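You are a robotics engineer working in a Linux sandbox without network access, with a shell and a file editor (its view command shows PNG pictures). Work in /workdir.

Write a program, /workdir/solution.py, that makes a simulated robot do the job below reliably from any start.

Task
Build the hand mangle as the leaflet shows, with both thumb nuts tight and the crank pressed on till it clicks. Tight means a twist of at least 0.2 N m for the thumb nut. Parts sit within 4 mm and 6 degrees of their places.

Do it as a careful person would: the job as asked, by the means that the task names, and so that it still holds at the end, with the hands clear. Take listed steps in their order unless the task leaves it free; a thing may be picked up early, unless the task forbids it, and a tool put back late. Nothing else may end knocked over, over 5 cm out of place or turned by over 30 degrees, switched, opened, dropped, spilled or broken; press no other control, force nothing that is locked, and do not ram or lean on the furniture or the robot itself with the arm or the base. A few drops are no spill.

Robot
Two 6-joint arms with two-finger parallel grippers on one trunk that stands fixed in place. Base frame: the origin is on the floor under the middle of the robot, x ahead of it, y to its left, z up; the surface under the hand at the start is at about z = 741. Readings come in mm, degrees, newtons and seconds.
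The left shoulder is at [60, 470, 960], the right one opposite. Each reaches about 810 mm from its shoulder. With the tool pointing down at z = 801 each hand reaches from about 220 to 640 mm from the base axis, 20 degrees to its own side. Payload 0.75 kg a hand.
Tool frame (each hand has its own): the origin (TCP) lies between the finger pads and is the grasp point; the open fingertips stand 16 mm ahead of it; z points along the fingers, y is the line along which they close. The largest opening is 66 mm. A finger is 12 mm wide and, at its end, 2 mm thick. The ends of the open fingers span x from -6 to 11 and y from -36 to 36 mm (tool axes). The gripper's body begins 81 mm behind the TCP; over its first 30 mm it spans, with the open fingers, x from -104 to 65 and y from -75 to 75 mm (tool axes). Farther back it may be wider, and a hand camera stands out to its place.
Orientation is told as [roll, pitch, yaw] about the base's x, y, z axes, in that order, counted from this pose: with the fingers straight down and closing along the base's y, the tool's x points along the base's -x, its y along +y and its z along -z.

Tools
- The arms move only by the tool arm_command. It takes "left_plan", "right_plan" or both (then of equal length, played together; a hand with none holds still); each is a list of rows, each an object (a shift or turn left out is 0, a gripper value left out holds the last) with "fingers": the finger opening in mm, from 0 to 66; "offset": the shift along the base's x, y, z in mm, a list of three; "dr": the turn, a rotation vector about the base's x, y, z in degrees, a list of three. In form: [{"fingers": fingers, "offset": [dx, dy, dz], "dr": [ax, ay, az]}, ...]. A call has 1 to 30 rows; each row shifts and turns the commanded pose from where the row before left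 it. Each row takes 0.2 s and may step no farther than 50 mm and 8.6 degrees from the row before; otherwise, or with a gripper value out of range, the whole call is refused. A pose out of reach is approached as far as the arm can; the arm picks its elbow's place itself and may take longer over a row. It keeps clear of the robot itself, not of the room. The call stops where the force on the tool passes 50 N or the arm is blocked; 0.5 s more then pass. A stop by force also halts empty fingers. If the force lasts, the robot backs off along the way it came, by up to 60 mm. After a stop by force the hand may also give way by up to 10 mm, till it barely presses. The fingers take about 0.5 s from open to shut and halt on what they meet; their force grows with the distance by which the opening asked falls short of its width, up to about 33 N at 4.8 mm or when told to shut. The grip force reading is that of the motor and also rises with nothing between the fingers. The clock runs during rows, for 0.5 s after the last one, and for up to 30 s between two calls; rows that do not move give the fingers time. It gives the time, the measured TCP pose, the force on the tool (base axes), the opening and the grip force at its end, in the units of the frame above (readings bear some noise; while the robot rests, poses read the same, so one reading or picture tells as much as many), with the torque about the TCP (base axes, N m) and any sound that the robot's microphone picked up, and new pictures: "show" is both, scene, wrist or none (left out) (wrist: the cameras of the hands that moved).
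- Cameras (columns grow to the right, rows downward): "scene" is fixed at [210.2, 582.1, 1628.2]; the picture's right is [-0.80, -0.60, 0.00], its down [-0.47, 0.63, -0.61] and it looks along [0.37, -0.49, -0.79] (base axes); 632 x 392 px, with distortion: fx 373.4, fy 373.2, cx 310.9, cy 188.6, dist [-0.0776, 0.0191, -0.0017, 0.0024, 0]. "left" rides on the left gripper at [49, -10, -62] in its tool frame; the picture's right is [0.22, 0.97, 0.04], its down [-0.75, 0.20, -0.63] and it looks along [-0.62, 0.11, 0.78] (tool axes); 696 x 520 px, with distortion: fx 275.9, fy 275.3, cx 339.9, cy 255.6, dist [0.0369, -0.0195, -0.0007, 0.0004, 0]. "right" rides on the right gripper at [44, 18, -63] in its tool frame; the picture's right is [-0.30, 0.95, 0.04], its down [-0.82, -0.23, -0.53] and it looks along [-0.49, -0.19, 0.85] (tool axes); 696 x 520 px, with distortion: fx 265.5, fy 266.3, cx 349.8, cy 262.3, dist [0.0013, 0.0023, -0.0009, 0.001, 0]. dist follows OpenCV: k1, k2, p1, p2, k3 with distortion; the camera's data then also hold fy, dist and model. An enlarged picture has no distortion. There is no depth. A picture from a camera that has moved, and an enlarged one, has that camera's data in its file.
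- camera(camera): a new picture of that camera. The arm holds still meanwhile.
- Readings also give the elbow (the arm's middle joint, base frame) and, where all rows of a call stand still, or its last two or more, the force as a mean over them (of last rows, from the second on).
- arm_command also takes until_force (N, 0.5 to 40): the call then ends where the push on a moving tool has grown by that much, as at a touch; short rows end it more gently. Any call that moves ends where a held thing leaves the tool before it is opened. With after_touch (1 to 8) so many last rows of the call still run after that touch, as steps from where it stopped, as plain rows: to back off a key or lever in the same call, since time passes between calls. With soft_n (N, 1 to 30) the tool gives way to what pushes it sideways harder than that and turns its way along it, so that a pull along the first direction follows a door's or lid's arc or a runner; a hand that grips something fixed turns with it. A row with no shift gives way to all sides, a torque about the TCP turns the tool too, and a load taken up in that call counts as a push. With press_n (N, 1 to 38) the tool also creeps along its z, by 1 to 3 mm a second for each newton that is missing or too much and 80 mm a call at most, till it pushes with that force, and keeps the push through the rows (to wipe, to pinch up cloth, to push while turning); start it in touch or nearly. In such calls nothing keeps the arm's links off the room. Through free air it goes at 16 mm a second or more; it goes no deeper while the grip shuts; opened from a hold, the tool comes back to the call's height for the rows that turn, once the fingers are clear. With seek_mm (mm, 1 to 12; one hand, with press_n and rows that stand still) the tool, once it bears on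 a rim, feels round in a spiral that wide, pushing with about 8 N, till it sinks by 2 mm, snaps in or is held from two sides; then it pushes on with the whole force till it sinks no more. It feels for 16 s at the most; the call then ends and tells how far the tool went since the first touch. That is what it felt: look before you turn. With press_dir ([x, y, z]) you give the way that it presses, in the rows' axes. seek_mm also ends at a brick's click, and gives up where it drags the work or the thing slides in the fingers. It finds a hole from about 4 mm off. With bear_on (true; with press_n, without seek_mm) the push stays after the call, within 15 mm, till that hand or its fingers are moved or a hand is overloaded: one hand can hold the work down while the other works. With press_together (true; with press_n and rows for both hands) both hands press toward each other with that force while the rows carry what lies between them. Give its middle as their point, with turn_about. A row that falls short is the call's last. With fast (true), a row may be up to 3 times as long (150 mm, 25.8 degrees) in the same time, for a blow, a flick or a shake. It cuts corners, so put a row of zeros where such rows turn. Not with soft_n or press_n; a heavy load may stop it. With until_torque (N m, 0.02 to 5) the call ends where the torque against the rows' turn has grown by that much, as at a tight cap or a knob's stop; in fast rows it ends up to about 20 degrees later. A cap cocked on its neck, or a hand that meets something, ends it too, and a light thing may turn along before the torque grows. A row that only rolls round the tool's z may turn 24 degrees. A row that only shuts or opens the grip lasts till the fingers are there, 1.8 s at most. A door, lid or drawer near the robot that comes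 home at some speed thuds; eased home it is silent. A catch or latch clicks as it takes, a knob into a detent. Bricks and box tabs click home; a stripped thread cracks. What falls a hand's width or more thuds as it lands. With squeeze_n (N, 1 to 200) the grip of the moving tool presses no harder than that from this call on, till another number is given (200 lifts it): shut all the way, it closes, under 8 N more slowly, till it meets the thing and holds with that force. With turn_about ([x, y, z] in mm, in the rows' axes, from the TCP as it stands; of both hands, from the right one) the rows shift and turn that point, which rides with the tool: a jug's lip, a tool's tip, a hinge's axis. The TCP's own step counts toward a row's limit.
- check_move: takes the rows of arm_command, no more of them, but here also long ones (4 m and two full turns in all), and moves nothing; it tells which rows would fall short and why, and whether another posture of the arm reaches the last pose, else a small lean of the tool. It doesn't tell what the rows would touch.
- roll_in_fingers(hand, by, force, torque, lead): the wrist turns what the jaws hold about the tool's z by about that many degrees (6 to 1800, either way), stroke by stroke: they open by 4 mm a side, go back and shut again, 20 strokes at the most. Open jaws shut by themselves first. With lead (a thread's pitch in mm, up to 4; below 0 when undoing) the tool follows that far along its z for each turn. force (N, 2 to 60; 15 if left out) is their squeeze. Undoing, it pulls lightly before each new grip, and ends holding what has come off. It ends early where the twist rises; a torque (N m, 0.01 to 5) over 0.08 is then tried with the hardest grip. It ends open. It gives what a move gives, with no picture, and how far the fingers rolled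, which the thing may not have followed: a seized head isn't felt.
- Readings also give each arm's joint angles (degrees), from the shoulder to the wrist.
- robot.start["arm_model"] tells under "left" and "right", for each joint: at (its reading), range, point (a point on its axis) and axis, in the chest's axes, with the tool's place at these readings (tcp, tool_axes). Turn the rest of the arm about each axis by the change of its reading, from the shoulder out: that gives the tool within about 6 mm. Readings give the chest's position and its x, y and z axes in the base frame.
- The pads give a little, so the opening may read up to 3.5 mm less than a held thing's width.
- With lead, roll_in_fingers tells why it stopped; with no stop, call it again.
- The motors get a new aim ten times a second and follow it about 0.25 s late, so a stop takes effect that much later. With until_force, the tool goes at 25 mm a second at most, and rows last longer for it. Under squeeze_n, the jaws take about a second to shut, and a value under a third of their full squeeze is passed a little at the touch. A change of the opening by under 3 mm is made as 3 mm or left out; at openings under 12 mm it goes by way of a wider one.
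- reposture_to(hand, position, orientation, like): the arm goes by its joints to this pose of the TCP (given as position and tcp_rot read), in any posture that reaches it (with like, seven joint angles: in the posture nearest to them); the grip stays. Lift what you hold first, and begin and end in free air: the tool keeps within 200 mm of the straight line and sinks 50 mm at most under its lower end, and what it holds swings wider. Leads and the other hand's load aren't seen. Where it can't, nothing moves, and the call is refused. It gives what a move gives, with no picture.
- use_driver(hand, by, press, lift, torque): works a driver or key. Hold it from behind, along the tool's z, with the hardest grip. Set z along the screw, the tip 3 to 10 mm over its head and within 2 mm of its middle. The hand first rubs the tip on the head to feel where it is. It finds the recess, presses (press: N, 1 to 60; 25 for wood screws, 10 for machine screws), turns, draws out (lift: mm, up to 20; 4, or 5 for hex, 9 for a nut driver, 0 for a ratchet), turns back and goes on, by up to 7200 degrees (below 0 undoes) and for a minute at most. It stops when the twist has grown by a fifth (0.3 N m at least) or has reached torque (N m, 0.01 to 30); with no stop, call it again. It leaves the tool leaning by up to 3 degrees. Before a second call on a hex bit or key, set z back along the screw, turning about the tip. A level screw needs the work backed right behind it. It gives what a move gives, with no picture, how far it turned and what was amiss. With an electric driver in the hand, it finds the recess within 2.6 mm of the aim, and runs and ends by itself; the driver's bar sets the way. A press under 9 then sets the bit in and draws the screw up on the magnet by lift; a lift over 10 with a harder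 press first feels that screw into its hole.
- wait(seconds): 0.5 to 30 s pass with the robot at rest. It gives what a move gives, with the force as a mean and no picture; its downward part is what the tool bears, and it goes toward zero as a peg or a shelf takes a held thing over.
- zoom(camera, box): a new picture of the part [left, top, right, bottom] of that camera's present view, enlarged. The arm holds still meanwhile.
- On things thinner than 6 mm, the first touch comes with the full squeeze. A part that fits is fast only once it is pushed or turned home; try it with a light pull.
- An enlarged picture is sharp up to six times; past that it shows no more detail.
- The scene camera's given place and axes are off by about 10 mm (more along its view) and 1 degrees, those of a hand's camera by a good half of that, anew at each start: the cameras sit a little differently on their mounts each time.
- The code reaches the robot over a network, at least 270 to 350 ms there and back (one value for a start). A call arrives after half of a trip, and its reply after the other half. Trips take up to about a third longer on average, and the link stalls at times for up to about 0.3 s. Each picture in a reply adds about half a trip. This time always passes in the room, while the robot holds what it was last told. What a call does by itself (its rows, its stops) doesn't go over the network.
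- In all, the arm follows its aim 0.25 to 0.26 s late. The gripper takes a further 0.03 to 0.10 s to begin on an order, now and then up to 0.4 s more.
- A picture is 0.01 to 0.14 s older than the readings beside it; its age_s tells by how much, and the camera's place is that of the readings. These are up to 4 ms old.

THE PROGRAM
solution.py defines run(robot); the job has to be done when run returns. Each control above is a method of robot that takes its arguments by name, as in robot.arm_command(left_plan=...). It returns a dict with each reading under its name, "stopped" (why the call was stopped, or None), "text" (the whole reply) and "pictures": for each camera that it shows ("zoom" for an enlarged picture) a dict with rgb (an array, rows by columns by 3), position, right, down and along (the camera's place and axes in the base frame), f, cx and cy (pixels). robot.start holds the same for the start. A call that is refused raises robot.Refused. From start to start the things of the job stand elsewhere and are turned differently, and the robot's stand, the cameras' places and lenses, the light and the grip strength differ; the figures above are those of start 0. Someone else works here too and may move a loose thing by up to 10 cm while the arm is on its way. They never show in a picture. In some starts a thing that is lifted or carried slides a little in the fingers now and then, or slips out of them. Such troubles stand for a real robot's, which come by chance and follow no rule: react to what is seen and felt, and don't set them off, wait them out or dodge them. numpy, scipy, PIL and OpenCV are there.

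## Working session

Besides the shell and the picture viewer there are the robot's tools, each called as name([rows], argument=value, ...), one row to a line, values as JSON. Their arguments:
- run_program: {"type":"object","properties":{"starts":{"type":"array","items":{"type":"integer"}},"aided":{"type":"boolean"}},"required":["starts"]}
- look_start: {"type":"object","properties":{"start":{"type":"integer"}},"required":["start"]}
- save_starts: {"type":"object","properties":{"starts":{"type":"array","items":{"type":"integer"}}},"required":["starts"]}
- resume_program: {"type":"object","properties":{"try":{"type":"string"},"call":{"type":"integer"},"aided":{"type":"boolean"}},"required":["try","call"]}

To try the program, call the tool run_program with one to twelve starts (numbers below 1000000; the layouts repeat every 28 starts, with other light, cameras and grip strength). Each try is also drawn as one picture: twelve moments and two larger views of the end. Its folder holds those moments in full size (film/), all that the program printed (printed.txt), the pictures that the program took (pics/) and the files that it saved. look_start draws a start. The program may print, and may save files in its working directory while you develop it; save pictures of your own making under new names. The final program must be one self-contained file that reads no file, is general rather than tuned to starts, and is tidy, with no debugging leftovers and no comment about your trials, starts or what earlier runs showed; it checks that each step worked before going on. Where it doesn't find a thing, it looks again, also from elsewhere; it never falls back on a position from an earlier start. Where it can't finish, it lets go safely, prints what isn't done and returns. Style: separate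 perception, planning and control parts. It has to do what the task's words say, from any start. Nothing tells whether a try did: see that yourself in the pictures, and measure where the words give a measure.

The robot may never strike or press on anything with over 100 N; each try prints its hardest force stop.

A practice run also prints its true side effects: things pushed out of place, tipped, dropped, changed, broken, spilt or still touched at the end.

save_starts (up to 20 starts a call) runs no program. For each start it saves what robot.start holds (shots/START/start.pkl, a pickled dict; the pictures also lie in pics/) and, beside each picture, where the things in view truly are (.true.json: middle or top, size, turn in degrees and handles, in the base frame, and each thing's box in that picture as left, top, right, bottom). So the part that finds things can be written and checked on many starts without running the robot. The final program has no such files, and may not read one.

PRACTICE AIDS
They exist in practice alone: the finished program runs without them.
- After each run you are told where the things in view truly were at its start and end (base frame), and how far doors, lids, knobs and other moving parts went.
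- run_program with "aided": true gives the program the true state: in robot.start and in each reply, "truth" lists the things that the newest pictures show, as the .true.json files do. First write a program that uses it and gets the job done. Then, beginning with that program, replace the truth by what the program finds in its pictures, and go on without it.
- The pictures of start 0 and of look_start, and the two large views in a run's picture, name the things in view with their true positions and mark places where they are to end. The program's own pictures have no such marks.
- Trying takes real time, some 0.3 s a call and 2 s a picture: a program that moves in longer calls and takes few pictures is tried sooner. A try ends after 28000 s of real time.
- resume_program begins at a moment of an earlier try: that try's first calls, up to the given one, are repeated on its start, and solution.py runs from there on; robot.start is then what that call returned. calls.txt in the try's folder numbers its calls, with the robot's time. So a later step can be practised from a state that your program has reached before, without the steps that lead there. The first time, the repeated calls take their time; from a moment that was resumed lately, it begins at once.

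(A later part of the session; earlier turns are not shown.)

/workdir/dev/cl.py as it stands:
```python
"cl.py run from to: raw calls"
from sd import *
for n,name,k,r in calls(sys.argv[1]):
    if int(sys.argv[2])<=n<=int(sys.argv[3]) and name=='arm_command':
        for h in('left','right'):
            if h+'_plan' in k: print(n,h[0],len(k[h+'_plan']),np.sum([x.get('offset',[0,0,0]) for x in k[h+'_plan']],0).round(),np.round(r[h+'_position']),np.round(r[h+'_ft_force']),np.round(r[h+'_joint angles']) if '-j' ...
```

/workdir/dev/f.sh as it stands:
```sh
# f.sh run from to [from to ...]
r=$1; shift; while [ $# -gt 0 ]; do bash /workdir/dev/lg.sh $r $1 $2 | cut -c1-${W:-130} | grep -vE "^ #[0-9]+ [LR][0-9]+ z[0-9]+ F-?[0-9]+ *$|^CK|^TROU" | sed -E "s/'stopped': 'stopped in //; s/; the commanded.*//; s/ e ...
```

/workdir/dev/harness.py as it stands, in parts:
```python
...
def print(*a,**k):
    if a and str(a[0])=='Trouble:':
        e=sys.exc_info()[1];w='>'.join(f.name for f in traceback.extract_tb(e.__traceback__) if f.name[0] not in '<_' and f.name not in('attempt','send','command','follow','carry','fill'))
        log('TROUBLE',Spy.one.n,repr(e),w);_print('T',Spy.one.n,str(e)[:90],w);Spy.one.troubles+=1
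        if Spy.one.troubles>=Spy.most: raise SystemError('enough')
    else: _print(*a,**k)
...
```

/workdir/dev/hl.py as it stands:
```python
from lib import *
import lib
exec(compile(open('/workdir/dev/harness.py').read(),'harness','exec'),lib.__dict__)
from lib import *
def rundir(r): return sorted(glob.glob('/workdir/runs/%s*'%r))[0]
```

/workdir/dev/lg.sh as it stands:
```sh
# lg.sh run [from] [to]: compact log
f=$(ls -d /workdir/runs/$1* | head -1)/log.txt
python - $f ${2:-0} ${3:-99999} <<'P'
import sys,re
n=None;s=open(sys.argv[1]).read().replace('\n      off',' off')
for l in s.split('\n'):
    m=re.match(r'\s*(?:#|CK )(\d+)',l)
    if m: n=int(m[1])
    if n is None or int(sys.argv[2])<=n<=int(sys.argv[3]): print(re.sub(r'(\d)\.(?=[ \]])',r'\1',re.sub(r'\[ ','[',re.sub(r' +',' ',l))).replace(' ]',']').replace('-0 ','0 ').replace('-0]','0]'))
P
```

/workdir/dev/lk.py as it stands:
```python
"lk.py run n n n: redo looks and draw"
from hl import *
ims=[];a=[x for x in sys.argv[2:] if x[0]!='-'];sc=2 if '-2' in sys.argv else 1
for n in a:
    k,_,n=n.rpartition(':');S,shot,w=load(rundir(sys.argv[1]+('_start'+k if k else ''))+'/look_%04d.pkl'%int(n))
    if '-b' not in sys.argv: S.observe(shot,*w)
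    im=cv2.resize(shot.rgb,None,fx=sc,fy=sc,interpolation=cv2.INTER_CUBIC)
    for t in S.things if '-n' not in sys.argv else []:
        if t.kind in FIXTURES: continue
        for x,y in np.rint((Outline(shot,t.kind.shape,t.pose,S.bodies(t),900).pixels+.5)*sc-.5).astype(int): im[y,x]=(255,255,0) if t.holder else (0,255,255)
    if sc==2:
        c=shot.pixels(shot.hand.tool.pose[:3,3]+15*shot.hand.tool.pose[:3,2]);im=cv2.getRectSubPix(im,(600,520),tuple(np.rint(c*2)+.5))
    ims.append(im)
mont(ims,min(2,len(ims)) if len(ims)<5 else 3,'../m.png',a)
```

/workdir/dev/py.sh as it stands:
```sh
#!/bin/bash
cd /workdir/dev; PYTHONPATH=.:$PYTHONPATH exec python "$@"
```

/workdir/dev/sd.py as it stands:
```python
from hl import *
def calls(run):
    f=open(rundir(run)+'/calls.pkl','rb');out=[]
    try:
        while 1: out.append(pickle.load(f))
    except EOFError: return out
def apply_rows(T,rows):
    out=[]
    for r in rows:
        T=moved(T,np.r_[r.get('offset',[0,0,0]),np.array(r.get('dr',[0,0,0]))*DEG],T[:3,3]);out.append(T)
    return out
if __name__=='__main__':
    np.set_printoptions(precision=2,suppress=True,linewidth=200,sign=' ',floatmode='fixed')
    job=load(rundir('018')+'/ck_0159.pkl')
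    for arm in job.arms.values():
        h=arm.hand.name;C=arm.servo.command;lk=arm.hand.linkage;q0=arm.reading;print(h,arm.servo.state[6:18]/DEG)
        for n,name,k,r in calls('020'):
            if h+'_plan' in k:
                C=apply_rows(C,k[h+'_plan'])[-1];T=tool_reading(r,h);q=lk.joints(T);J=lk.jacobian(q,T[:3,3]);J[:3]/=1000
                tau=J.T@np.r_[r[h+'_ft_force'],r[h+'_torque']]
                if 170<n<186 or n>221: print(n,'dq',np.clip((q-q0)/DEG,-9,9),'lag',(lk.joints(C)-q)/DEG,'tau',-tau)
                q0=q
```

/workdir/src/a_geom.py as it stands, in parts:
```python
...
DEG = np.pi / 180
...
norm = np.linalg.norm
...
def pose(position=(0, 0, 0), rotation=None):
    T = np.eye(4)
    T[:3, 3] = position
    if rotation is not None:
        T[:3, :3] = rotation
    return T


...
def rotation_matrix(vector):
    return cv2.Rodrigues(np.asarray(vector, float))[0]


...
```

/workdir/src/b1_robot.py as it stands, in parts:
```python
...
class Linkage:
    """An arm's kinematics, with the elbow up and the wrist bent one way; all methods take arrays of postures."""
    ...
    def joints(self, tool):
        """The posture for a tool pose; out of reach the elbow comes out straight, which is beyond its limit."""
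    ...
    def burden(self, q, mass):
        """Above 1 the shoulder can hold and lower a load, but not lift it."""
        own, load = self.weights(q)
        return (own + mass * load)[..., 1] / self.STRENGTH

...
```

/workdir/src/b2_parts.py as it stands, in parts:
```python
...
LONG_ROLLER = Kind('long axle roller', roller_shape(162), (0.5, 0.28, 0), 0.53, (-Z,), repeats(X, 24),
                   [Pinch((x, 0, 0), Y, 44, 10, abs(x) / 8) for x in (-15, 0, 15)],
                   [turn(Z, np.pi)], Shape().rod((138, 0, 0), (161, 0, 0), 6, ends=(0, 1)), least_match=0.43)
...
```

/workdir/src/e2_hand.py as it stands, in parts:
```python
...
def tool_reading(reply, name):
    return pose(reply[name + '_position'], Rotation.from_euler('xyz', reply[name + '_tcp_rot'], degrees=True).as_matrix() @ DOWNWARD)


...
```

```bash
cd /workdir/dev; W=170 bash f.sh 059_start45 960 1100 | head -50; grep -n TROU ../runs/059_start45/log.txt | cut -c1-200; python cl.py 059_start45 856 867 -j -t | cut -c1-420; python cl.py 059_start45 908 919; ls ../runs/059_start45/ | head -30; ls ../runs/059_start45/film
```

```text
SURVEY gone [('crank', array([432.7, -173.6, 798.5]))] new [('crank', array([465.5, -190.9, 758.1]), 5)] missing []
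PICK crank right pinch (18, 0, -35) skew [38 12] lean 17/82 from [423 -183.6 757.1] to [452.5 -151.5 825.3] seat t1961
 #977 R1 z870 F2 w39.5 
 #979 base 73/209 | crank 74>77/294 d0.9,0.5 | long 69/98 | short 70/22 | red 68/151 | beech 76/124
 #980 R3 z798 F2 off 1.0,-1.4,0.3
 #981 base 72/295 | crank 62>66/325 d0.6,0.7 | long 63/104 | red 53/58 | beech 75/106
 #982 R5 z779 F16 off 6.7,1.8,11.7 r1.6
 #983 R6 z843 F-4 off 1.5,1.5,2.2 r0.9
PICK crank right pinch (18, 0, -35) skew [38 12] lean 18/82 from [422 -183.6 756.8] to [452.7 -151.6 825.3] seat t1983
 #985 base 70/222 | crank 69>75/301 d7.1,4.1 | long 67/99 | red 69/151 | beech 73/117
 #986 R4 z798 F2 off 0.2,2.1,0.7
 #987 base 81/266 | crank 69>74/312 | long 72/103 | red 64/78 | beech 78/133
 #988 R5 z778 F18 off 5.7,-1.7,11.5 r1.2
 #989 R6 z840 F-3 off -0.3,-0.1,-0.2
PICK crank right pinch (18, 0, -35) skew [38 12] lean 18/82 from [426.6 -182.2 756.6] to [452.6 -151.7 825.4] seat t1994
 #991 base 76/216 | crank 73>74/299 d2.2,2.7 | long 63/97 | short 77/20 | red 69/160 | beech 74/133
 #992 R3 z797 F2 off -0.8,-0.9,-0.4
 #993 base 79/262 | crank 68>69/323 | long 73/101 | red 55/67 | beech 76/122
 #994 R5 z779 F19 off 6.8,-1.8,12.7 r1.3
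 #995 R6 z839 F-4 off -1.9,-0.0,-1.6
 #997 R1 z1104 F-1 w65.5 
PICK shelf left pinch (0, 0, 8) skew [0 0] lean 1/12 from [331.3 504.4 748] to [360.8 -21.1 836.1] seat t2077
 #1032 L1 z1103 F-4 w61.8 
 #1034 shelf 86/312 d1.0,0.5 
 #1035 L4 z800 F4 off 0.1,0.9,-0.6
 #1036 shelf 78>79/328 
 #1037 L5 z770 F2 off -0.0,-0.1,-1.0
 #1038 L1 z770 F6 w47.1 
 #1039 L4 z804 F-7 off 1.2,0.7,0.5
 #1040 shelf* 79/285 d0.4,0.8 
PUT shelf left pinch (0, 0, 8) skew [0 0] lean 0/12 from [332.2 504.8 782.5] to [360.8 -21.1 836.1] seat t2091
 #1042 shelf* 86/284 
 #1044 base 72>71/108 d0.9,0.2 | shelf* 86/284 
 #1046 shelf* 90/284 | short 91/88 d0.9,0.1 | black 71/124 d1.0,0.4
 #1047 L6 z868 F3 offR 1.0,-1.6,-1.0
 #1048 shelf* 92/283 | short 94/175 d1.1,0.2 | red 57/68 | black 65/64
 miss 2.9 h 2.7 1.8,-1.9,0.0
 #1049 L5 z870 F2 offR 1.0,-1.3,0.5
 #1050 shelf* 92/284 | short 95/182 | red 61/61 | black 64/72
 miss 2.1 h 4.6 1.4,-1.4,0.0
 #1051 L5 z870 F2 offR 0.2,-0.8,0.0
 #1052 shelf* 92/285 | short 96/177 | red 59/65 | black 68/66
 miss 1.2 h 3.8 0.5,-1.1,0.0
 #1053 L2 z860 F2 off 0.2,-0.8,1.8
 #1054 L1 z856 F9 off 1.0,0.5,3.5
 #1055 shelf* 91/284 | short 95/137 | red 62/97 | black 55/30
 arrived True h -0.7 [-0.3 1.1 -0.7 0.2 -0.2 -0.1]
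 arrived True h -0.7 [-0.3 1.1 -0.7 0.2 -0.2 -0.1]
 #1057 L1 z857 F-1 w53.0 
 #1058 L6 z916 F-4 off 0.8,1.0,-0.5
1299:TROUBLE 865 Lost('stopped in row 4 (right hand): the arm was blocked; the commanded pose is now the measured one') put>press_on>press
1377:TROUBLE 926 Lost("the right camera doesn't show the crank in its place") hang>swing>reach_for>close_in>look
1421:TROUBLE 983 Trouble('the fingers are held up on their way round the crank') hang>pick>reach_for>close_in
1434:TROUBLE 989 Trouble('the fingers are held up on their way round the crank') hang>pick>reach_for>close_in
1447:TROUBLE 995 Trouble('the fingers are held up on their way round the crank') hang>pick>reach_for>close_in
857 r 4 [-13.  24.  14.] [ 464. -168.  855.] [ 4. -6. -8.] [  48.   26.    0.  119. -116.   34.  -39.] 
858 r 4 [-11.  15.   2.] [ 463. -167.  855.] [ 4. -9. -9.] [  48.   26.    0.  119. -116.   34.  -39.] 
859 r 4 [-11.  15.   2.] [ 463. -164.  856.] [  5. -14.  -8.] [  48.   26.    0.  119. -117.   34.  -39.] 
860 r 4 [-12.  14.   2.] [ 463. -165.  855.] [ 1.  1. -3.] [  48.   26.    0.  119. -116.   33.  -39.] time_s: 1724.0
left_position: [338.0, 100.7, 776.9]
left_tcp_rot: [-22.2, -13.2, 47.7]
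left_ft_force: [0.1, 0.1, 1.2]
left_torque: [-0.23, 0.09, -0.08]
left_gripper_width: 0.0
left_grasp_force: 26.2
left_joint angles: [61.0, 31.2, 0.0, 108.6, -41.8, 28.8, 141.1]
left_elbow: [160.1, 289.8, 1186.1]
ri
861 l 1 [-0. -0. -0.] [338. 101. 777.] [0. 1. 1.] [ 61.  31.   0. 109. -42.  29. 141.] 
862 l 1 [0 0 0] [340.  99. 779.] [-0. -1.  4.] [ 61.  31.   0. 108. -42.  29. 141.] 
863 l 6 [-23.   6.  65.] [318. 104. 836.] [ 3. -7. -4.] [ 64.  21.   0. 111. -36.  35. 136.] 
865 r 4 [  5. -40.  -3.] [ 458. -174.  858.] [14. 22. -9.] [  47.   23.    0.  123. -126.   32.  -31.] 
867 r 26 [-191. -296.  238.] [ 278. -499. 1092.] [ 2.  1. -4.] [-10. -26.   0. 110.   2.  96. -11.] 
909 r 1 [-0. -6.  8.] [ 464. -170.  862.] [ 3.  5. -6.]  
910 r 1 [  0.  -6. -13.] [ 464. -172.  861.] [ 0. -0.  3.]  
911 r 1 [ 1.  1. 12.] [ 464. -173.  861.] [ 3.  3. -4.]  
912 r 1 [-2.  2.  1.] [ 464. -174.  861.] [ 4.  3. -4.]  
913 l 1 [ 21. -16.  38.] [334.  95. 776.] [ 1.  1. -3.]  
914 l 1 [0 0 0] [335.  93. 778.] [-1.  2. -3.]  
915 l 6 [-30.  16.  48.] [310. 102. 828.] [ 4. -6. -4.]  
917 r 1 [-1. -1. -0.] [ 464. -174.  861.] [ 4.  2. -4.]  
918 r 1 [0 0 0] [ 464. -174.  862.] [ 4.  5. -5.]  
919 r 10 [-89. -17.  59.] [ 376. -188.  927.] [ 4.  5. -2.]  
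calls.pkl
calls.txt
ck_0000.pkl
ck_0036.pkl
ck_0053.pkl
ck_0069.pkl
ck_0109.pkl
ck_0142.pkl
ck_0178.pkl
ck_0211.pkl
ck_0244.pkl
ck_0277.pkl
ck_0303.pkl
ck_0335.pkl
ck_0375.pkl
ck_0407.pkl
ck_0425.pkl
ck_0458.pkl
ck_0488.pkl
ck_0514.pkl
ck_0541.pkl
ck_0568.pkl
ck_0596.pkl
ck_0623.pkl
ck_0652.pkl
ck_0677.pkl
ck_0747.pkl
ck_0824.pkl
ck_0866.pkl
ck_0884.pkl
00_0s.png
01_55s.png
02_128s.png
03_214s.png
04_356s.png
05_488s.png
06_752s.png
07_982s.png
08_1217s.png
09_1505s.png
10_1758s.png
11_2124s.png
```

```bash
cd /workdir/dev; python lk.py 059 45:908 45:920 45:925 2>&1 | tail -1; sleep 1; ls ../m.png
```

```text
  #0 base 52/194 d1.3,0.1 | crank 12>32/253  | long 57/49 | beech 81/22
../m.png
```

View /workdir/m.png

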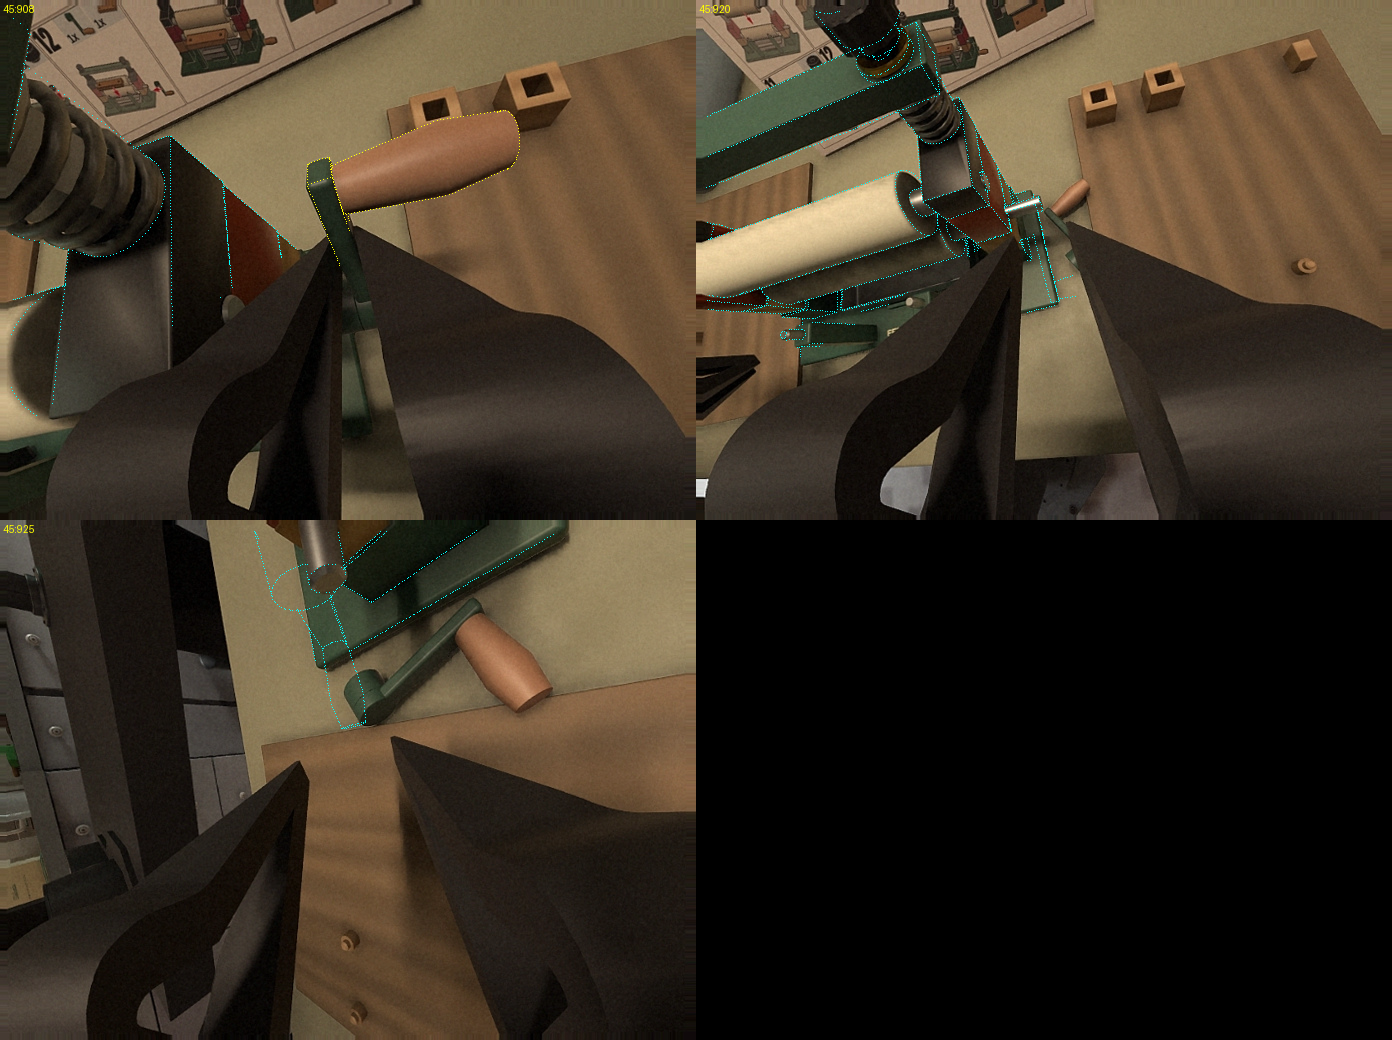

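```bash
cd /workdir/dev; cat > /tmp/x.py <<'E'
from sd import *
for n,name,k,r in calls('059_start45'):
    if 850<=n<=930 and isinstance(r,dict) and r.get('heard'): print(n,name,r['heard'])
import glob
for run in sorted(glob.glob('/workdir/runs/05[3-9]_*')):
    try:
        print(run[-11:],[(n,r['heard']) for n,name,k,r in calls(run.split('/')[-1]) if isinstance(r,dict) and r.get('heard')])
    except Exception as e: print(run,e)
E
./py.sh /tmp/x.py | cut -c1-250
```

```text
860 arm_command snap
867 arm_command pop
053_start18 [(884, 'snap')]
053_start19 [(969, 'snap')]
053_start42 []
053_start44 []
054_start28 [(938, 'snap')]
054_start29 [(1147, 'snap')]
054_start30 []
054_start31 [(979, 'snap')]
054_start70 [(1031, 'snap')]
054_start72 []
055_start30 [(906, 'snap')]
055_start32 [(878, 'snap')]
055_start33 [(1155, 'snap')]
055_start34 [(1183, 'snap')]
055_start35 []
055_start36 [(1003, 'snap')]
055_start37 [(1059, 'snap')]
055_start38 [(923, 'snap')]
055_start39 []
055_start40 [(928, 'snap')]
055_start41 [(948, 'snap')]
055_start72 [(1129, 'snap')]
056_start35 []
057_start56 [(52, 'thud')]
057_start57 [(51, 'thud')]
058_start57 []
059_start20 []
059_start21 []
059_start22 []
059_start23 [(871, 'thud')]
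059_start24 [(866, 'snap')]
059_start25 []
059_start26 [(1020, 'snap')]
059_start27 [(1148, 'snap')]
059_start43 [(1070, 'thud'), (1149, 'snap')]
059_start45 [(860, 'snap'), (867, 'pop')]
059_start46 [(967, 'snap')]
059_start47 [(981, 'snap')]
```

```bash
cd /workdir/dev; cat > /tmp/x.py <<'E'
from sd import *
import glob
for run in sorted(glob.glob('/workdir/runs/0[45]*_*')):
    try: C=[c for c in calls(run.split('/')[-1]) if c[1]=='arm_command' and isinstance(c[3],dict)]
    except Exception as e: continue
    for i,(n,name,k,r) in enumerate(C):
        if r.get('heard')=='snap':
            h='right' if 'right_plan' in k else 'left'
            j=i;tot=np.zeros(3);rot=np.zeros(3);m=0
            while h+'_plan' in C[j][2] and len(C[j][2][h+'_plan'])==4 and (j==i or C[j+1][0]==C[j][0]+1):
                tot+=np.sum([x.get('offset',[0,0,0]) for x in C[j][2][h+'_plan']],0);rot+=np.sum([x.get('dr',[0,0,0]) for x in C[j][2][h+'_plan']],0);j-=1;m+=1
            print(run[-11:],n,h[0],'steps',m,'lead',round(np.linalg.norm(tot)),'rot',round(np.linalg.norm(rot)),'F',np.round(C[i-1][3][h+'_ft_force']),np.round(r[h+'_ft_force']),bool(r['stopped']))
        if r['stopped'] and 'blocked' in r['stopped']: print('   blocked',run[-11:],n)
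E
./py.sh /tmp/x.py | cut -c1-250
```

```text
/041_start0 821 r steps 0 lead 0 rot 0 F [-3. -8.  3.] [-1. -1.  0.] True
   blocked /041_start1 213
041_start13 1076 r steps 0 lead 0 rot 0 F [ -8. -13.   5.] [-14. -20.   8.] False
/041_start5 922 r steps 0 lead 0 rot 0 F [-4. -9.  2.] [-4. -5.  2.] True
/042_start3 916 r steps 0 lead 0 rot 0 F [ -7. -12.   9.] [-2. -3.  2.] True
/042_start4 1112 r steps 0 lead 0 rot 0 F [ -5. -11.   5.] [-1. -0. -2.] True
/042_start6 974 r steps 0 lead 0 rot 0 F [ -7. -17.   4.] [-13. -24.   7.] False
/042_start8 1233 r steps 0 lead 0 rot 0 F [ -8. -20.   7.] [-0. -1. -0.] True
/047_start8 1363 r steps 0 lead 0 rot 0 F [ 1. -5. -8.] [ 1. -3. -0.] True
/048_start8 1220 r steps 1 lead 22 rot 3 F [ -8. -14.   5.] [ -0. -14.  -8.] False
/049_start8 1222 r steps 0 lead 0 rot 0 F [ -2. -12.  -6.] [ -2. -16.  -7.] False
/050_start8 1225 r steps 3 lead 45 rot 7 F [  1. -10.  -8.] [  0. -14.  -9.] False
051_start10 980 r steps 1 lead 29 rot 4 F [-4. -6.  1.] [ 1. -4. -8.] False
051_start12 1010 r steps 3 lead 70 rot 9 F [  3. -11.  -7.] [  5. -16.  -6.] False
052_start15 1056 r steps 2 lead 46 rot 6 F [ -2. -10.   3.] [ 6. -9. -6.] False
052_start17 902 r steps 2 lead 49 rot 7 F [ 2. -7. -6.] [  4. -11.  -7.] False
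053_start18 884 r steps 1 lead 30 rot 4 F [ -6. -10.   2.] [-2. -8. -7.] False
053_start19 969 r steps 2 lead 50 rot 7 F [ 2. -6. -5.] [ 5. -9. -8.] False
   blocked 053_start44 1168
   blocked 053_start44 1218
   blocked 053_start44 1304
054_start28 938 r steps 2 lead 51 rot 8 F [ -5. -14.   3.] [ -2. -13.  -6.] False
054_start29 1147 r steps 1 lead 22 rot 4 F [-5. -9.  2.] [ -6. -11.   2.] False
054_start31 979 r steps 3 lead 57 rot 8 F [  1. -10.  -5.] [  1. -14.  -6.] False
054_start70 1031 r steps 2 lead 41 rot 7 F [ -8. -14.   1.] [ -6. -16.  -8.] False
055_start30 906 r steps 1 lead 29 rot 4 F [-10. -12.   8.] [ -5. -10.  -7.] False
055_start32 878 r steps 3 lead 55 rot 9 F [ -3. -13.  -6.] [ -4. -22.  -7.] False
055_start33 1155 r steps 1 lead 30 rot 5 F [-4. -9.  3.] [-2. -8. -6.] False
055_start34 1183 r steps 2 lead 40 rot 7 F [ -8. -14.   3.] [ -4. -12.  -7.] False
055_start36 1003 r steps 1 lead 20 rot 4 F [-5. -7. -2.] [  0.  -6. -12.] False
055_start37 1059 r steps 1 lead 26 rot 4 F [-5. -9.  5.] [-3. -8. -5.] False
055_start38 923 r steps 3 lead 59 rot 8 F [ 1. -9. -8.] [ -0. -18.  -9.] False
055_start40 928 r steps 2 lead 48 rot 6 F [-2. -9. -7.] [  0. -12.  -7.] False
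055_start41 948 r steps 2 lead 48 rot 6 F [ 0. -7. -6.] [ 1. -9. -7.] False
055_start72 1129 r steps 2 lead 32 rot 5 F [-0. -8. -7.] [ -2. -14.  -8.] False
059_start24 866 r steps 3 lead 49 rot 7 F [ -2. -13. -10.] [ -2. -18. -10.] False
059_start26 1020 r steps 2 lead 47 rot 6 F [-2. -7. -6.] [ -4. -16.  -4.] False
059_start27 1148 r steps 2 lead 30 rot 6 F [-1. -7. -6.] [-0. -9. -9.] False
059_start43 1149 r steps 2 lead 46 rot 6 F [ 2. -6. -6.] [  3. -12.  -4.] False
059_start45 860 r steps 4 lead 85 rot 11 F [  5. -14.  -8.] [ 1.  1. -3.] True
   blocked 059_start45 860
059_start46 967 r steps 1 lead 23 rot 3 F [ -8. -12.   2.] [-12. -21.   6.] False
059_start47 981 r steps 3 lead 70 rot 9 F [  2. -10.  -8.] [  2. -18.  -8.] False
```

```bash
cd /workdir/dev; python cl.py 053_start44 1164 1168; python cl.py 053_start44 1215 1218;  python cl.py 053_start44 1301 1304; python cl.py 041_start1 209 213; python cl.py 059_start45 848 856; python cl.py 059_start47 975 981; python cl.py 051_start12 1004 1010; cat ../src/b1_robot.py | sed -n 1,95p
```

```text
1164 r 4 [-3. 10.  3.] [ 390. -194.  813.] [ -4. -20. -11.]  
1165 r 4 [-3. 10.  3.] [ 392. -192.  814.] [ -8. -26. -12.]  
1166 r 4 [-4. 10.  4.] [ 393. -191.  814.] [ -6. -29. -12.]  
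1167 r 4 [-4. 10.  4.] [ 395. -190.  814.] [ -3. -32. -14.]  
1168 r 4 [-4. 10.  4.] [ 398. -192.  814.] [-1. -2. -0.]  
1215 r 4 [-4. 11.  3.] [ 404. -195.  812.] [ -2. -20. -11.]  
1216 r 4 [-5. 11.  3.] [ 406. -192.  812.] [ -5. -27. -13.]  
1217 r 4 [-5. 11.  3.] [ 407. -191.  812.] [ -7. -31. -14.]  
1218 r 4 [-5. 11.  4.] [ 411. -192.  813.] [-1. -3. -1.]  
1301 r 4 [-5. 11.  3.] [ 408. -178.  860.] [ -1. -20. -11.]  
1302 r 4 [-5. 11.  3.] [ 408. -178.  860.] [ -6. -27.  -8.]  
1303 r 4 [-5. 10.  4.] [ 408. -177.  860.] [ -6. -32.  -6.]  
1304 r 4 [-5. 10.  4.] [ 409. -180.  861.] [-4. -4.  2.]  
209 r 5 [30. -1. -3.] [ 664. -232.  839.] [-8. -4.  5.]  
210 r 1 [0 0 0] [ 665. -233.  839.] [-7. -4.  4.]  
211 r 6 [-2. -1. 65.] [ 661. -235.  871.] [  9.   6. -14.]  
213 r 30 [-229.  116.   25.] [ 655. -242.  860.] [-2. -1. -1.]  
848 r 6 [-4. 14.  2.] [ 468. -187.  856.] [-3. -5.  2.]  
850 r 2 [-3. 11.  1.] [ 468. -181.  856.] [-3. -6.  1.]  
852 r 14 [-3. -3.  7.] [ 467. -179.  855.] [ 5.  4. -8.]  
854 r 2 [ 0. 10. -7.] [ 465. -172.  854.] [-2. -5. -1.]  
855 r 1 [-1.  3.  0.] [ 464. -170.  854.] [-3. -7.  0.]  
976 r 2 [-3. 11. -1.] [ 465. -158.  839.] [-1. -4.  3.]  
977 r 2 [-3. 11.  1.] [ 465. -150.  838.] [-3. -6.  3.]  
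979 r 4 [-13.  25.  17.] [ 463. -148.  839.] [ 2. -5. -7.]  
980 r 4 [-11.  16.   3.] [ 463. -146.  839.] [  2. -10.  -8.]  
981 r 4 [-11.  15.   3.] [ 463. -145.  839.] [  2. -18.  -8.]  
1005 r 2 [-1. 11. -2.] [ 477. -170.  848.] [-4. -6.  2.]  
1006 r 2 [-1.  8. -1.] [ 476. -162.  846.] [-3. -6.  0.]  
1008 r 4 [-12.  26.  16.] [ 476. -159.  846.] [ 1. -6. -7.]  
1009 r 4 [-11.  16.   2.] [ 476. -158.  847.] [  3. -11.  -7.]  
1010 r 4 [-11.  16.   2.] [ 476. -156.  847.] [  5. -16.  -6.]  
# =============================================================================
# Model of the robot
# =============================================================================

DOWNWARD = np.diag([-1.0, 1.0, -1.0])
WIDEST = 66.0
FINGERTIP = 16.0
PAD_MIDDLE = 3.0
STAND = [Solid(corners((-200, -700, 765), (183, 700, 835)))] + [Solid(corners((0, y - 65, 835), (125, y + 65, 1020))) for y in (-470, 470)]


def spins(axis, angles):
    """Rotation matrices about the axis numbered 0, 1 or 2, for an array of angles."""
    i, j = (axis + 1) % 3, (axis + 2) % 3
    R = np.zeros(np.shape(angles) + (3, 3))
    R[..., axis, axis] = 1
    R[..., i, i] = R[..., j, j] = np.cos(angles)
    R[..., j, i] = np.sin(angles)
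    R[..., i, j] = -R[..., j, i]
    return R


class Linkage:
    """An arm's kinematics, with the elbow up and the wrist bent one way; all methods take arrays of postures."""

    UPPER_ARM = np.array([59.5, 0.0, 300.0])
    FOREARM = 300.0
    HAND = 199.75
    LOW = np.array([-130, -95, 21, -165, 9, -168]) * DEG
    HIGH = np.array([130, 68, 160, 165, 121, 168]) * DEG
    SPARE = np.array([5, 4, 11, 8, 7, 7]) * DEG
    STRENGTH = 11.0

    def __init__(self, shoulder):
        self.shoulder = np.asarray(shoulder, float)

    def chain(self, q):
        """The joints' axes, a point on each axis, and the tool's pose."""
        waist = spins(2, q[..., 0])
        elbow = self.shoulder + waist @ spins(1, q[..., 1]) @ self.UPPER_ARM
        forearm = waist @ spins(1, q[..., 1] + q[..., 2]) @ spins(2, q[..., 3])
        wrist = elbow + self.FOREARM * forearm[..., 2]
        tool = np.zeros(q.shape[:-1] + (4, 4))
        tool[..., :3, :3] = forearm @ spins(1, q[..., 4]) @ spins(2, q[..., 5])
        tool[..., :3, 3] = wrist + self.HAND * tool[..., :3, 2]
        tool[..., 3, 3] = 1
        shoulder = np.broadcast_to(self.shoulder, elbow.shape)
        axes = [waist[..., 2], waist[..., 1], waist[..., 1], forearm[..., 2], forearm[..., 1], tool[..., :3, 2]]
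        return np.stack(axes, -2), np.stack([shoulder, shoulder, elbow, wrist, wrist, wrist], -2), tool

    def tool(self, q):
        return self.chain(q)[2]

    def jacobian(self, q, pivot):
        axes, points, _ = self.chain(q)
        return np.c_[np.cross(axes, pivot - points), axes].T

    def joints(self, tool):
        """The posture for a tool pose; out of reach the elbow comes out straight, which is beyond its limit."""
        wrist = tool[..., :3, 3] - self.HAND * tool[..., :3, 2] - self.shoulder
        upper, crook = norm(self.UPPER_ARM), np.arctan2(self.UPPER_ARM[0], self.UPPER_ARM[2])
        cosine = ((wrist ** 2).sum(-1) - upper ** 2 - self.FOREARM ** 2) / (2 * upper * self.FOREARM)
        bend = np.arccos(np.clip(cosine, -1, 1))
        waist = np.arctan2(wrist[..., 1], wrist[..., 0])
        lean = (np.arctan2(norm(wrist[..., :2], axis=-1), wrist[..., 2])
                - np.arctan2(self.FOREARM * np.sin(bend), upper + self.FOREARM * np.cos(bend)))
        R = spins(1, -lean - bend) @ spins(2, -waist) @ tool[..., :3, :3]
        return np.stack([waist, lean - crook, bend + crook, np.arctan2(R[..., 1, 2], R[..., 0, 2]),
                         np.arccos(np.clip(R[..., 2, 2], -1, 1)), np.arctan2(R[..., 2, 1], -R[..., 2, 0])], -1)

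    def weights(self, q):
        """The torque on each joint, in N m, from the arm's own weight and from a kilogram at the tool."""
        axes, points, tool = self.chain(q)
        shoulder, elbow, wrist = (points[..., number, :] for number in (1, 2, 3))
        masses = [(0.8, (shoulder + elbow) / 2, 2), (0.7, 0.4 * elbow + 0.6 * wrist, 3),
                  (0.7, tool[..., :3, :] @ (-10, 0, -115, 1), 6), (1.0, tool[..., :3, 3], 6)]
        *own, load = [-9.81e-3 * mass * np.cross(axes, centre[..., None, :] - points)[..., 2] * (np.arange(6) < bearers)
                      for mass, centre, bearers in masses]
        return sum(own), load

    def burden(self, q, mass):
        """Above 1 the shoulder can hold and lower a load, but not lift it."""
        own, load = self.weights(q)
        return (own + mass * load)[..., 1] / self.STRENGTH

    @classmethod
    def slack(cls, q):
        """Above 0 a posture can be taken; above 1 it leaves room for corrections."""
        return (np.minimum(q - cls.LOW, cls.HIGH - q) / cls.SPARE).min(-1)


class Gripper:
    """The hand's bulk in its tool frame: balls for clearance, solids for what it hides from a camera."""

    def __init__(self, camera):
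```

```bash
cd /workdir/dev; for r in 20 27 43; do grep -h TROU ../runs/059_start$r/log.txt | cut -c1-190; done; W=150 bash f.sh 059_start20 398 416;  python cl.py 059_start20 407 416 -j; W=150 bash f.sh 059_start27 404 420;  python cl.py 059_start27 412 420 -j
```

```text
TROUBLE 59 Lost("the right camera doesn't show the black bearing in its place") make_room>lay_out>pick>reach_for>close_in>look
TROUBLE 139 Lost('stopped in row 7 (right hand): the held thing left the tool; the commanded pose is now the measured one') make_room>lay_out>put>bring_over>travel
TROUBLE 372 Trouble('the fingers are held up on their way round the beech bearing') pick>reach_for>close_in
TROUBLE 415 Lost('stopped in row 5 (left hand): the force on the tool passed its limit at 50 N (the readings are from after the stop); the commanded pose is now the measured one') put>bring_
TROUBLE 461 Lost('stopped in row 4 (right hand): the held thing left the tool; the commanded pose is now the measured one') pick>glide>push
TROUBLE 774 Trouble("the top bar doesn't sit in its place") put>check_seat
TROUBLE 786 Lost('stopped in row 1 (left hand): the held thing left the tool; the commanded pose is now the measured one') pick>draw_up>push
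TROUBLE 838 Lost('no hand can bring the top bar to its place') clear_way
TROUBLE 886 Lost('no hand can bring the top bar to its place') clear_way
TROUBLE 934 Lost('no hand can bring the top bar to its place') clear_way
TROUBLE 982 Lost('no hand can bring the top bar to its place') clear_way
TROUBLE 1017 Lost('no hand can bring the top bar to its place') clear_way
TROUBLE 233 Lost("the right camera doesn't show the square post in its place") pick>reach_for>close_in>look
TROUBLE 419 Lost('stopped in row 4 (left hand): the force on the tool passed its limit at 55 N (the readings are from after the stop); the commanded pose is now the measured one') put>bring_
TROUBLE 537 Lost('stopped in row 4 (left hand): the force on the tool passed its limit at 50 N (the readings are from after the stop); the commanded pose is now the measured one') put>bring_
TROUBLE 539 Lost('stopped in row 4 (left hand): the force on the tool passed its limit at 50 N (the readings are from after the stop); the commanded pose is now the measured one') survey>tou
TROUBLE 250 Lost('stopped in row 1 (right hand): the held thing left the tool; the commanded pose is now the measured one') put>bring_over>travel
TROUBLE 503 Trouble("the short axle roller doesn't go into its place") put
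TROUBLE 530 Trouble("the short axle roller doesn't go into its place") put
TROUBLE 531 Lost('stopped in row 11 (left hand): the force on the tool passed its limit at 50 N (the readings are from after the stop); the commanded pose is now the measured one') free_hand
TROUBLE 533 Lost('stopped in row 4 (left hand): the force on the tool passed its limit at 50 N (the readings are from after the stop); the commanded pose is now the measured one') survey>tou
TROUBLE 534 Lost('stopped in row 4 (left hand): the force on the tool passed its limit at 50 N (the readings are from after the stop); the commanded pose is now the measured one') free_hands
TROUBLE 536 Lost('stopped in row 5 (left hand): the force on the tool passed its limit at 50 N (the readings are from after the stop); the commanded pose is now the measured one') survey>tou
TROUBLE 1070 Lost('stopped in row 13 (right hand): the held thing left the tool; the commanded pose is now the measured one') put>bring_over>travel
 #398 base 82/285 | beech* 84/232 | post 83/97 d1.3,0.8 | pan 90/257
 arrived True h 0.4 [0 0.6 0.4 0.8 0.2 -0.2]
 arrived True h 0.4 [0 0.6 0.4 0.8 0.2 -0.2]
 #400 R1 z817 F-3 w35.0 
 #401 R6 z868 F-3 off 1.0,0.5,-2.0
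 #402 base 82/408 | beech 82/323 | post 81/97 | pan 86/470
 seated [-0.4 0.1 -0.3 0 0.1 -0.3]
PICK long left pinch (0, 0, 0) skew [0 0] lean 0/14 from [496 419.8 766.9] to [436 5.7 816.1] seat t852
 #404 L1 z1096 F-2 w58.2 
 #406 long 82/305 d0.8,0.2 | short 96/171 d1.3,0.3
 #407 L4 z804 F4 off 0.0,0.2,1.1
 #408 long 83/330 | short 98/156
 #409 L5 z773 F2 off -1.7,0.1,-0.7
 #410 L1 z773 F8 w43.5 
 #411 L5 z811 F-10 off 3.1,-0.7,5.5
 #412 long* 81/265 d0.9,0.4 | short 97/168
PUT long left pinch (0, 0, 0) skew [0 0] lean 0/14 from [498.8 418.8 805.6] to [436 5.7 816.1] seat t865
 #414 long* 68>72/260 d3.2,0.6 
 #415 L8 z926 F-6 {row 5 (left hand): the force on the tool passed its limit at 50 N (the readings are from after the stop); th
 #416 base 94/112 | long* 67>69/266 d1.3,0.5 

407 l 4 [ -6.  -1. -48.] [495. 419. 804.] [0. 0. 4.] [ 6. 30.  0. 98.  1. 53.  1.] 
409 l 5 [  0.   1. -31.] [493. 419. 773.] [-2.  1.  2.] [ 6. 34.  0. 98.  1. 49.  1.] 
410 l 1 [0 0 0] [494. 418. 773.] [ 1. -0.  8.] [ 6. 34.  0. 98.  1. 49.  1.] 
411 l 5 [11. -2. 59.] [497. 418. 811.] [  2.   0. -10.] [ 7. 30.  0. 97.  1. 53.  1.] 
413 l 25 [ -69. -384.  171.] [439.  35. 990.] [-8. 11. -9.] [ 53.  37.   0.  50. -12.  79. 144.] 
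415 l 8 [  -3.  -26. -136.] [358.  36. 926.] [-3. 10. -6.] [ 61.  32.   0.  70. -15.  73. 155.] 
 #404 R6 z867 F-5 off 0.8,0.7,-1.3
 #405 base 87/424 | beech 89/239 | pan 77/363 | post 95/149
 seated [0.2 0.3 -0.1 0 0.1 -0.7]
PICK long left pinch (0, 0, 0) skew [0 0] lean 8/30 from [636.4 309.4 769.6] to [389 -65.6 820] seat t804
 #407 L1 z1101 F-3 w58.1 
 #409 long 87/284 d1.8,0.2 | short 97/155
 #410 L3 z806 F1 off -0.2,1.1,0.9
 #411 long 80/309 | short 98/76
 #412 L5 z776 F2 off -0.3,-0.6,0.4
 #413 L1 z776 F2 w43.3 
 #414 L11 z778 F-8 off -1.4,2.9,-4.4
 #415 L5 z818 F-9 off 2.7,-0.9,7.1 r1.1
 #416 long* 84/308 | short 95/132 | red 94/87
PUT long left pinch (0, 0, 0) skew [0 0] lean 8/30 from [567.6 317.8 811.7] to [389 -65.6 820] seat t820
 #418 base 73/345 d1.3,0.0 | long* 83/308 
 #419 L15 z914 F-5 {row 4 (left hand): the force on the tool passed its limit at 55 N (the readings are from after the stop); t
 #420 base 55/121 | long* 76/308 

412 l 5 [  4.  -1. -30.] [628. 314. 776.] [-11.   3.   2.] [17. 58.  0. 50. -4. 67. 12.] 
413 l 1 [0 0 0] [630. 314. 776.] [-1.  0.  2.] [17. 58.  0. 50. -4. 67. 12.] 
414 l 11 [-67.   7.  16.] [560. 323. 778.] [11. -2. -8.] [18. 43.  0. 79. -5. 53. 14.] 
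415 l 5 [ 8.  3. 48.] [563. 323. 818.] [ 5. -2. -9.] [18. 39.  0. 78. -5. 57. 15.] 
417 l 24 [-192. -358.  149.] [378. -38. 981.] [-5. 14. -8.] [ 68.  40.   0.  52. -32.  73. 144.] 
419 l 15 [   9.  -18. -127.] [357.  -2. 914.] [-3.  7. -5.] [ 68.  37.   0.  69. -34.  67. 149.] 
```

```bash
cd /workdir/dev; cat > /tmp/x.py <<'E'
from hl import *
from sd import calls
np.set_printoptions(precision=1,suppress=True,linewidth=170)
L=Linkage((60,470,960))
for run,ns in (('059_start20',(413,415)),('059_start27',(417,419,535,537,539)),('059_start43',(531,533,534,536))):
    C={n:(k,r) for n,name,k,r in calls(run) if name=='arm_command' and isinstance(r,dict)}
    for n in ns:
        k,r=C[n]; p=C[max(m for m in C if m<n)][1]
        T=tool_reading(p,'left'); q=L.joints(T)
        print(run,n,'from',T[:3,3],q/DEG,'burden %.2f'%L.burden(q,LONG_ROLLER.mass),'to',np.array(r['left_position']),L.joints(tool_reading(r,'left'))/DEG, (r['stopped'] or '')[:18])
        if r['stopped']:
          for row in k['left_plan'][:int(r['stopped'].split()[3])+2]:
            T=pose(T[:3,3]+row['offset'],rotation_matrix(np.array(row['dr'])*DEG)@T[:3,:3])
            q=L.joints(T)
            print('    ',np.array(row['offset']),q[:3]/DEG,'%.2f'%L.burden(q,LONG_ROLLER.mass))
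E
./py.sh /tmp/x.py | cut -c1-200
```

```text
059_start20 413 from [496.6 417.8 811. ] [-6.6 29.8 97.1 -0.6 53.4 -0.7] burden 0.78 to [439.2  34.6 990.1] [ -53.    37.1   49.7   12.    79.2 -144. ] 
059_start20 415 from [439.2  34.6 990.1] [ -53.    37.1   49.7   12.    79.2 -144. ] burden 0.95 to [357.7  36.  925.9] [ -60.8   32.4   69.7   14.7   72.6 -154.8] stopped in row 5 (
     [-23.4   2.1  15.1] [-54.9  31.4  57. ] 0.91
     [-30.8   0.1  -2.1] [-57.8  27.3  64.2] 0.87
     [-42.1   0.2  -2.6] [-62.1  22.7  72. ] 0.82
     [ -9.1  -8.6 -30.2] [-63.5  26.1  72. ] 0.84
     [ 31.9 -12.5 -26.2] [-60.8  33.8  63.9] 0.90
     [ 28.9  -6.8 -32.9] [-58.4  41.3  56.7] 0.96
     [ 24.9  -1.9 -32.1] [-56.3  48.2  50. ] 1.00
059_start27 417 from [562.7 322.7 817.7] [-18.   39.4  78.    5.3  56.6 -14.6] burden 0.90 to [378.4 -37.9 981.3] [ -67.6   39.8   51.5   31.8   73.4 -144.3] 
059_start27 419 from [378.4 -37.9 981.3] [ -67.6   39.8   51.5   31.8   73.4 -144.3] burden 0.97 to [356.9  -1.5 913.7] [ -68.3   36.8   69.1   33.6   67.4 -149.4] stopped in row 4 (
     [-8.5 13.8 13.7] [-67.9  34.1  59.2] 0.93
     [-9.4 15.1 -1.7] [-68.2  30.   66.6] 0.89
     [-12.1  19.8  -2.2] [-68.7  25.1  75. ] 0.85
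     [-16.   26.2  -2.7] [-69.4  19.3  84.7] 0.79
     [-20.6  33.8  -3.3] [-70.4  12.3  95.6] 0.71
     [-22.4  36.9  -3.2] [-71.7   5.1 106.1] 0.62
059_start27 535 from [538.  252.2 813.2] [-19.7  43.4  72.  -14.2  64.4  -5. ] burden 0.93 to [ 393.1  -45.7 1023.9] [ -64.8   46.6   29.2   24.2   85.8 -134.3] 
059_start27 537 from [ 393.1  -45.7 1023.9] [ -64.8   46.6   29.2   24.2   85.8 -134.3] burden 1.00 to [389.5 -36.3 976.9] [ -64.7   45.4   39.7   24.5   81.7 -136.2] stopped in row 4 (
     [-4.1  6.9 17.9] [-64.9  41.7  35.2] 0.98
     [-3.4  5.2 -0.4] [-65.   39.1  40. ] 0.97
     [-3.8  6.  -1.1] [-65.1  36.5  44.9] 0.95
     [-5.1  8.  -1.3] [-65.2  33.5  50.4] 0.93
     [-7.2 11.4 -1.3] [-65.4  29.8  56.9] 0.90
     [  2.3  -7.8 -39. ] [-65.6  33.1  58.4] 0.92
059_start27 539 from [389.5 -36.3 976.9] [ -64.7   45.4   39.7   24.5   81.7 -136.2] burden 1.00 to [377.5 -14.8 928.7] [ -64.8   43.4   51.9   24.5   77.8 -138. ] stopped in row 4 (
     [-6.2 10.6 15.5] [-64.9  40.2  46.5] 0.97
     [-5.4  8.7 -1.3] [-65.   37.1  52.2] 0.95
     [-7.3 11.5 -1.4] [-65.2  33.5  58.8] 0.92
     [-5.1 17.1 -1. ] [-64.9  29.5  65.7] 0.88
     [19.6 36.5 10.3] [-60.9  26.4  68.2] 0.85
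     [17.6 37.5 10.9] [-56.9  23.2  70.9] 0.82
059_start43 531 from [414.3 -32.2 908.7] [-52.7  47.2  46.7  -6.9  70.4  21.6] burden 1.03 to [ 394.5  -16.6 1010. ] [-53.9  46.8  27.2  -4.8  93.7  25.7] stopped in row 11 
     [-4.4 -0.  24.7] [-53.   45.1  46.1] 1.02
     [-4.4 -0.  24.7] [-53.4  43.3  44.9] 1.01
     [-9.   1.6 31.4] [-54.1  41.8  41.6] 1.00
     [-5.6  1.  19.6] [-54.5  41.4  38.6] 0.99
     [-2.8 -0.9 -5.3] [-54.8  43.3  35.7] 1.00
     [-1.9  0.1  7.7] [-55.   43.5  33.8] 1.00
     [-1.9  0.2  7. ] [-55.1  43.7  32. ] 0.99
     [-1.2  7.3 31.2] [-54.9  40.9  31.4] 0.97
     [ 4.1 24.8 30.9] [-53.4  35.9  34.4] 0.93
     [ 2.5 26.3 34.6] [-51.8  30.7  37. ] 0.89
     [ 0.2 29.  32.4] [-50.2  25.3  39.6] 0.84
     [-1.9 31.9 29.3] [-48.4  19.9  42.6] 0.78
     [-3.6 34.3 24.2] [-46.5  14.6  45.8] 0.72
059_start43 533 from [ 394.5  -16.6 1010. ] [-53.9  46.8  27.2  -4.8  93.7  25.7] burden 1.00 to [387.2  -9.2 969.8] [-54.   45.5  36.9  -4.9  89.8  26.5] stopped in row 4 (
     [-4.   5.8 19.1] [-53.9  42.2  32.4] 0.98
     [-3.4  5.  -0.3] [-53.9  39.5  37.4] 0.96
     [-4.   5.8 -0.9] [-53.8  36.7  42.5] 0.95
     [-6.3  6.4 -1.1] [-53.8  33.8  47.9] 0.93
     [-7.7 11.1 -0.8] [-53.8  29.9  54.6] 0.90
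     [ 4.5 23.3  3.9] [-52.1  26.1  60. ] 0.87
059_start43 534 from [387.2  -9.2 969.8] [-54.   45.5  36.9  -4.9  89.8  26.5] burden 0.99 to [380.9   9.3 915.7] [-53.5  44.9  48.1  -4.5  84.8  29.3] stopped in row 4 (
     [-3.4  5.2 -0. ] [-54.   42.6  42.3] 0.98
     [-4.8  7.1 -0.9] [-54.   39.8  47.7] 0.96
     [ 2.6 13.7 17.9] [-53.1  35.6  51.7] 0.93
     [ 7.6 22.6 33.9] [-51.3  29.9  55.3] 0.89
     [ 5.7 26.  31.7] [-49.4  24.1  59.1] 0.85
     [ 3.9 27.2 25.4] [-47.5  18.7  62.9] 0.80
059_start43 536 from [380.9   9.3 915.7] [-53.5  44.9  48.1  -4.5  84.8  29.3] burden 0.98 to [344.2  28.4 875.5] [-55.6  41.3  62.5  -4.3  78.9  24.9] stopped in row 5 (
     [-17.8   0.8  12.4] [-55.   40.6  53.7] 0.95
     [-21.3  -0.   -1. ] [-56.9  37.5  59.3] 0.93
     [-1.8 13.5 18. ] [-56.3  33.1  63.6] 0.90
     [15.1 25.8 32.2] [-53.4  28.2  65.8] 0.86
     [12.7 26.6 30.1] [-50.4  23.4  67.9] 0.83
     [10.1 30.1 29.8] [-47.3  18.3  70.2] 0.78
     [ 6.9 32.5 28. ] [-44.   13.2  72.5] 0.74
```

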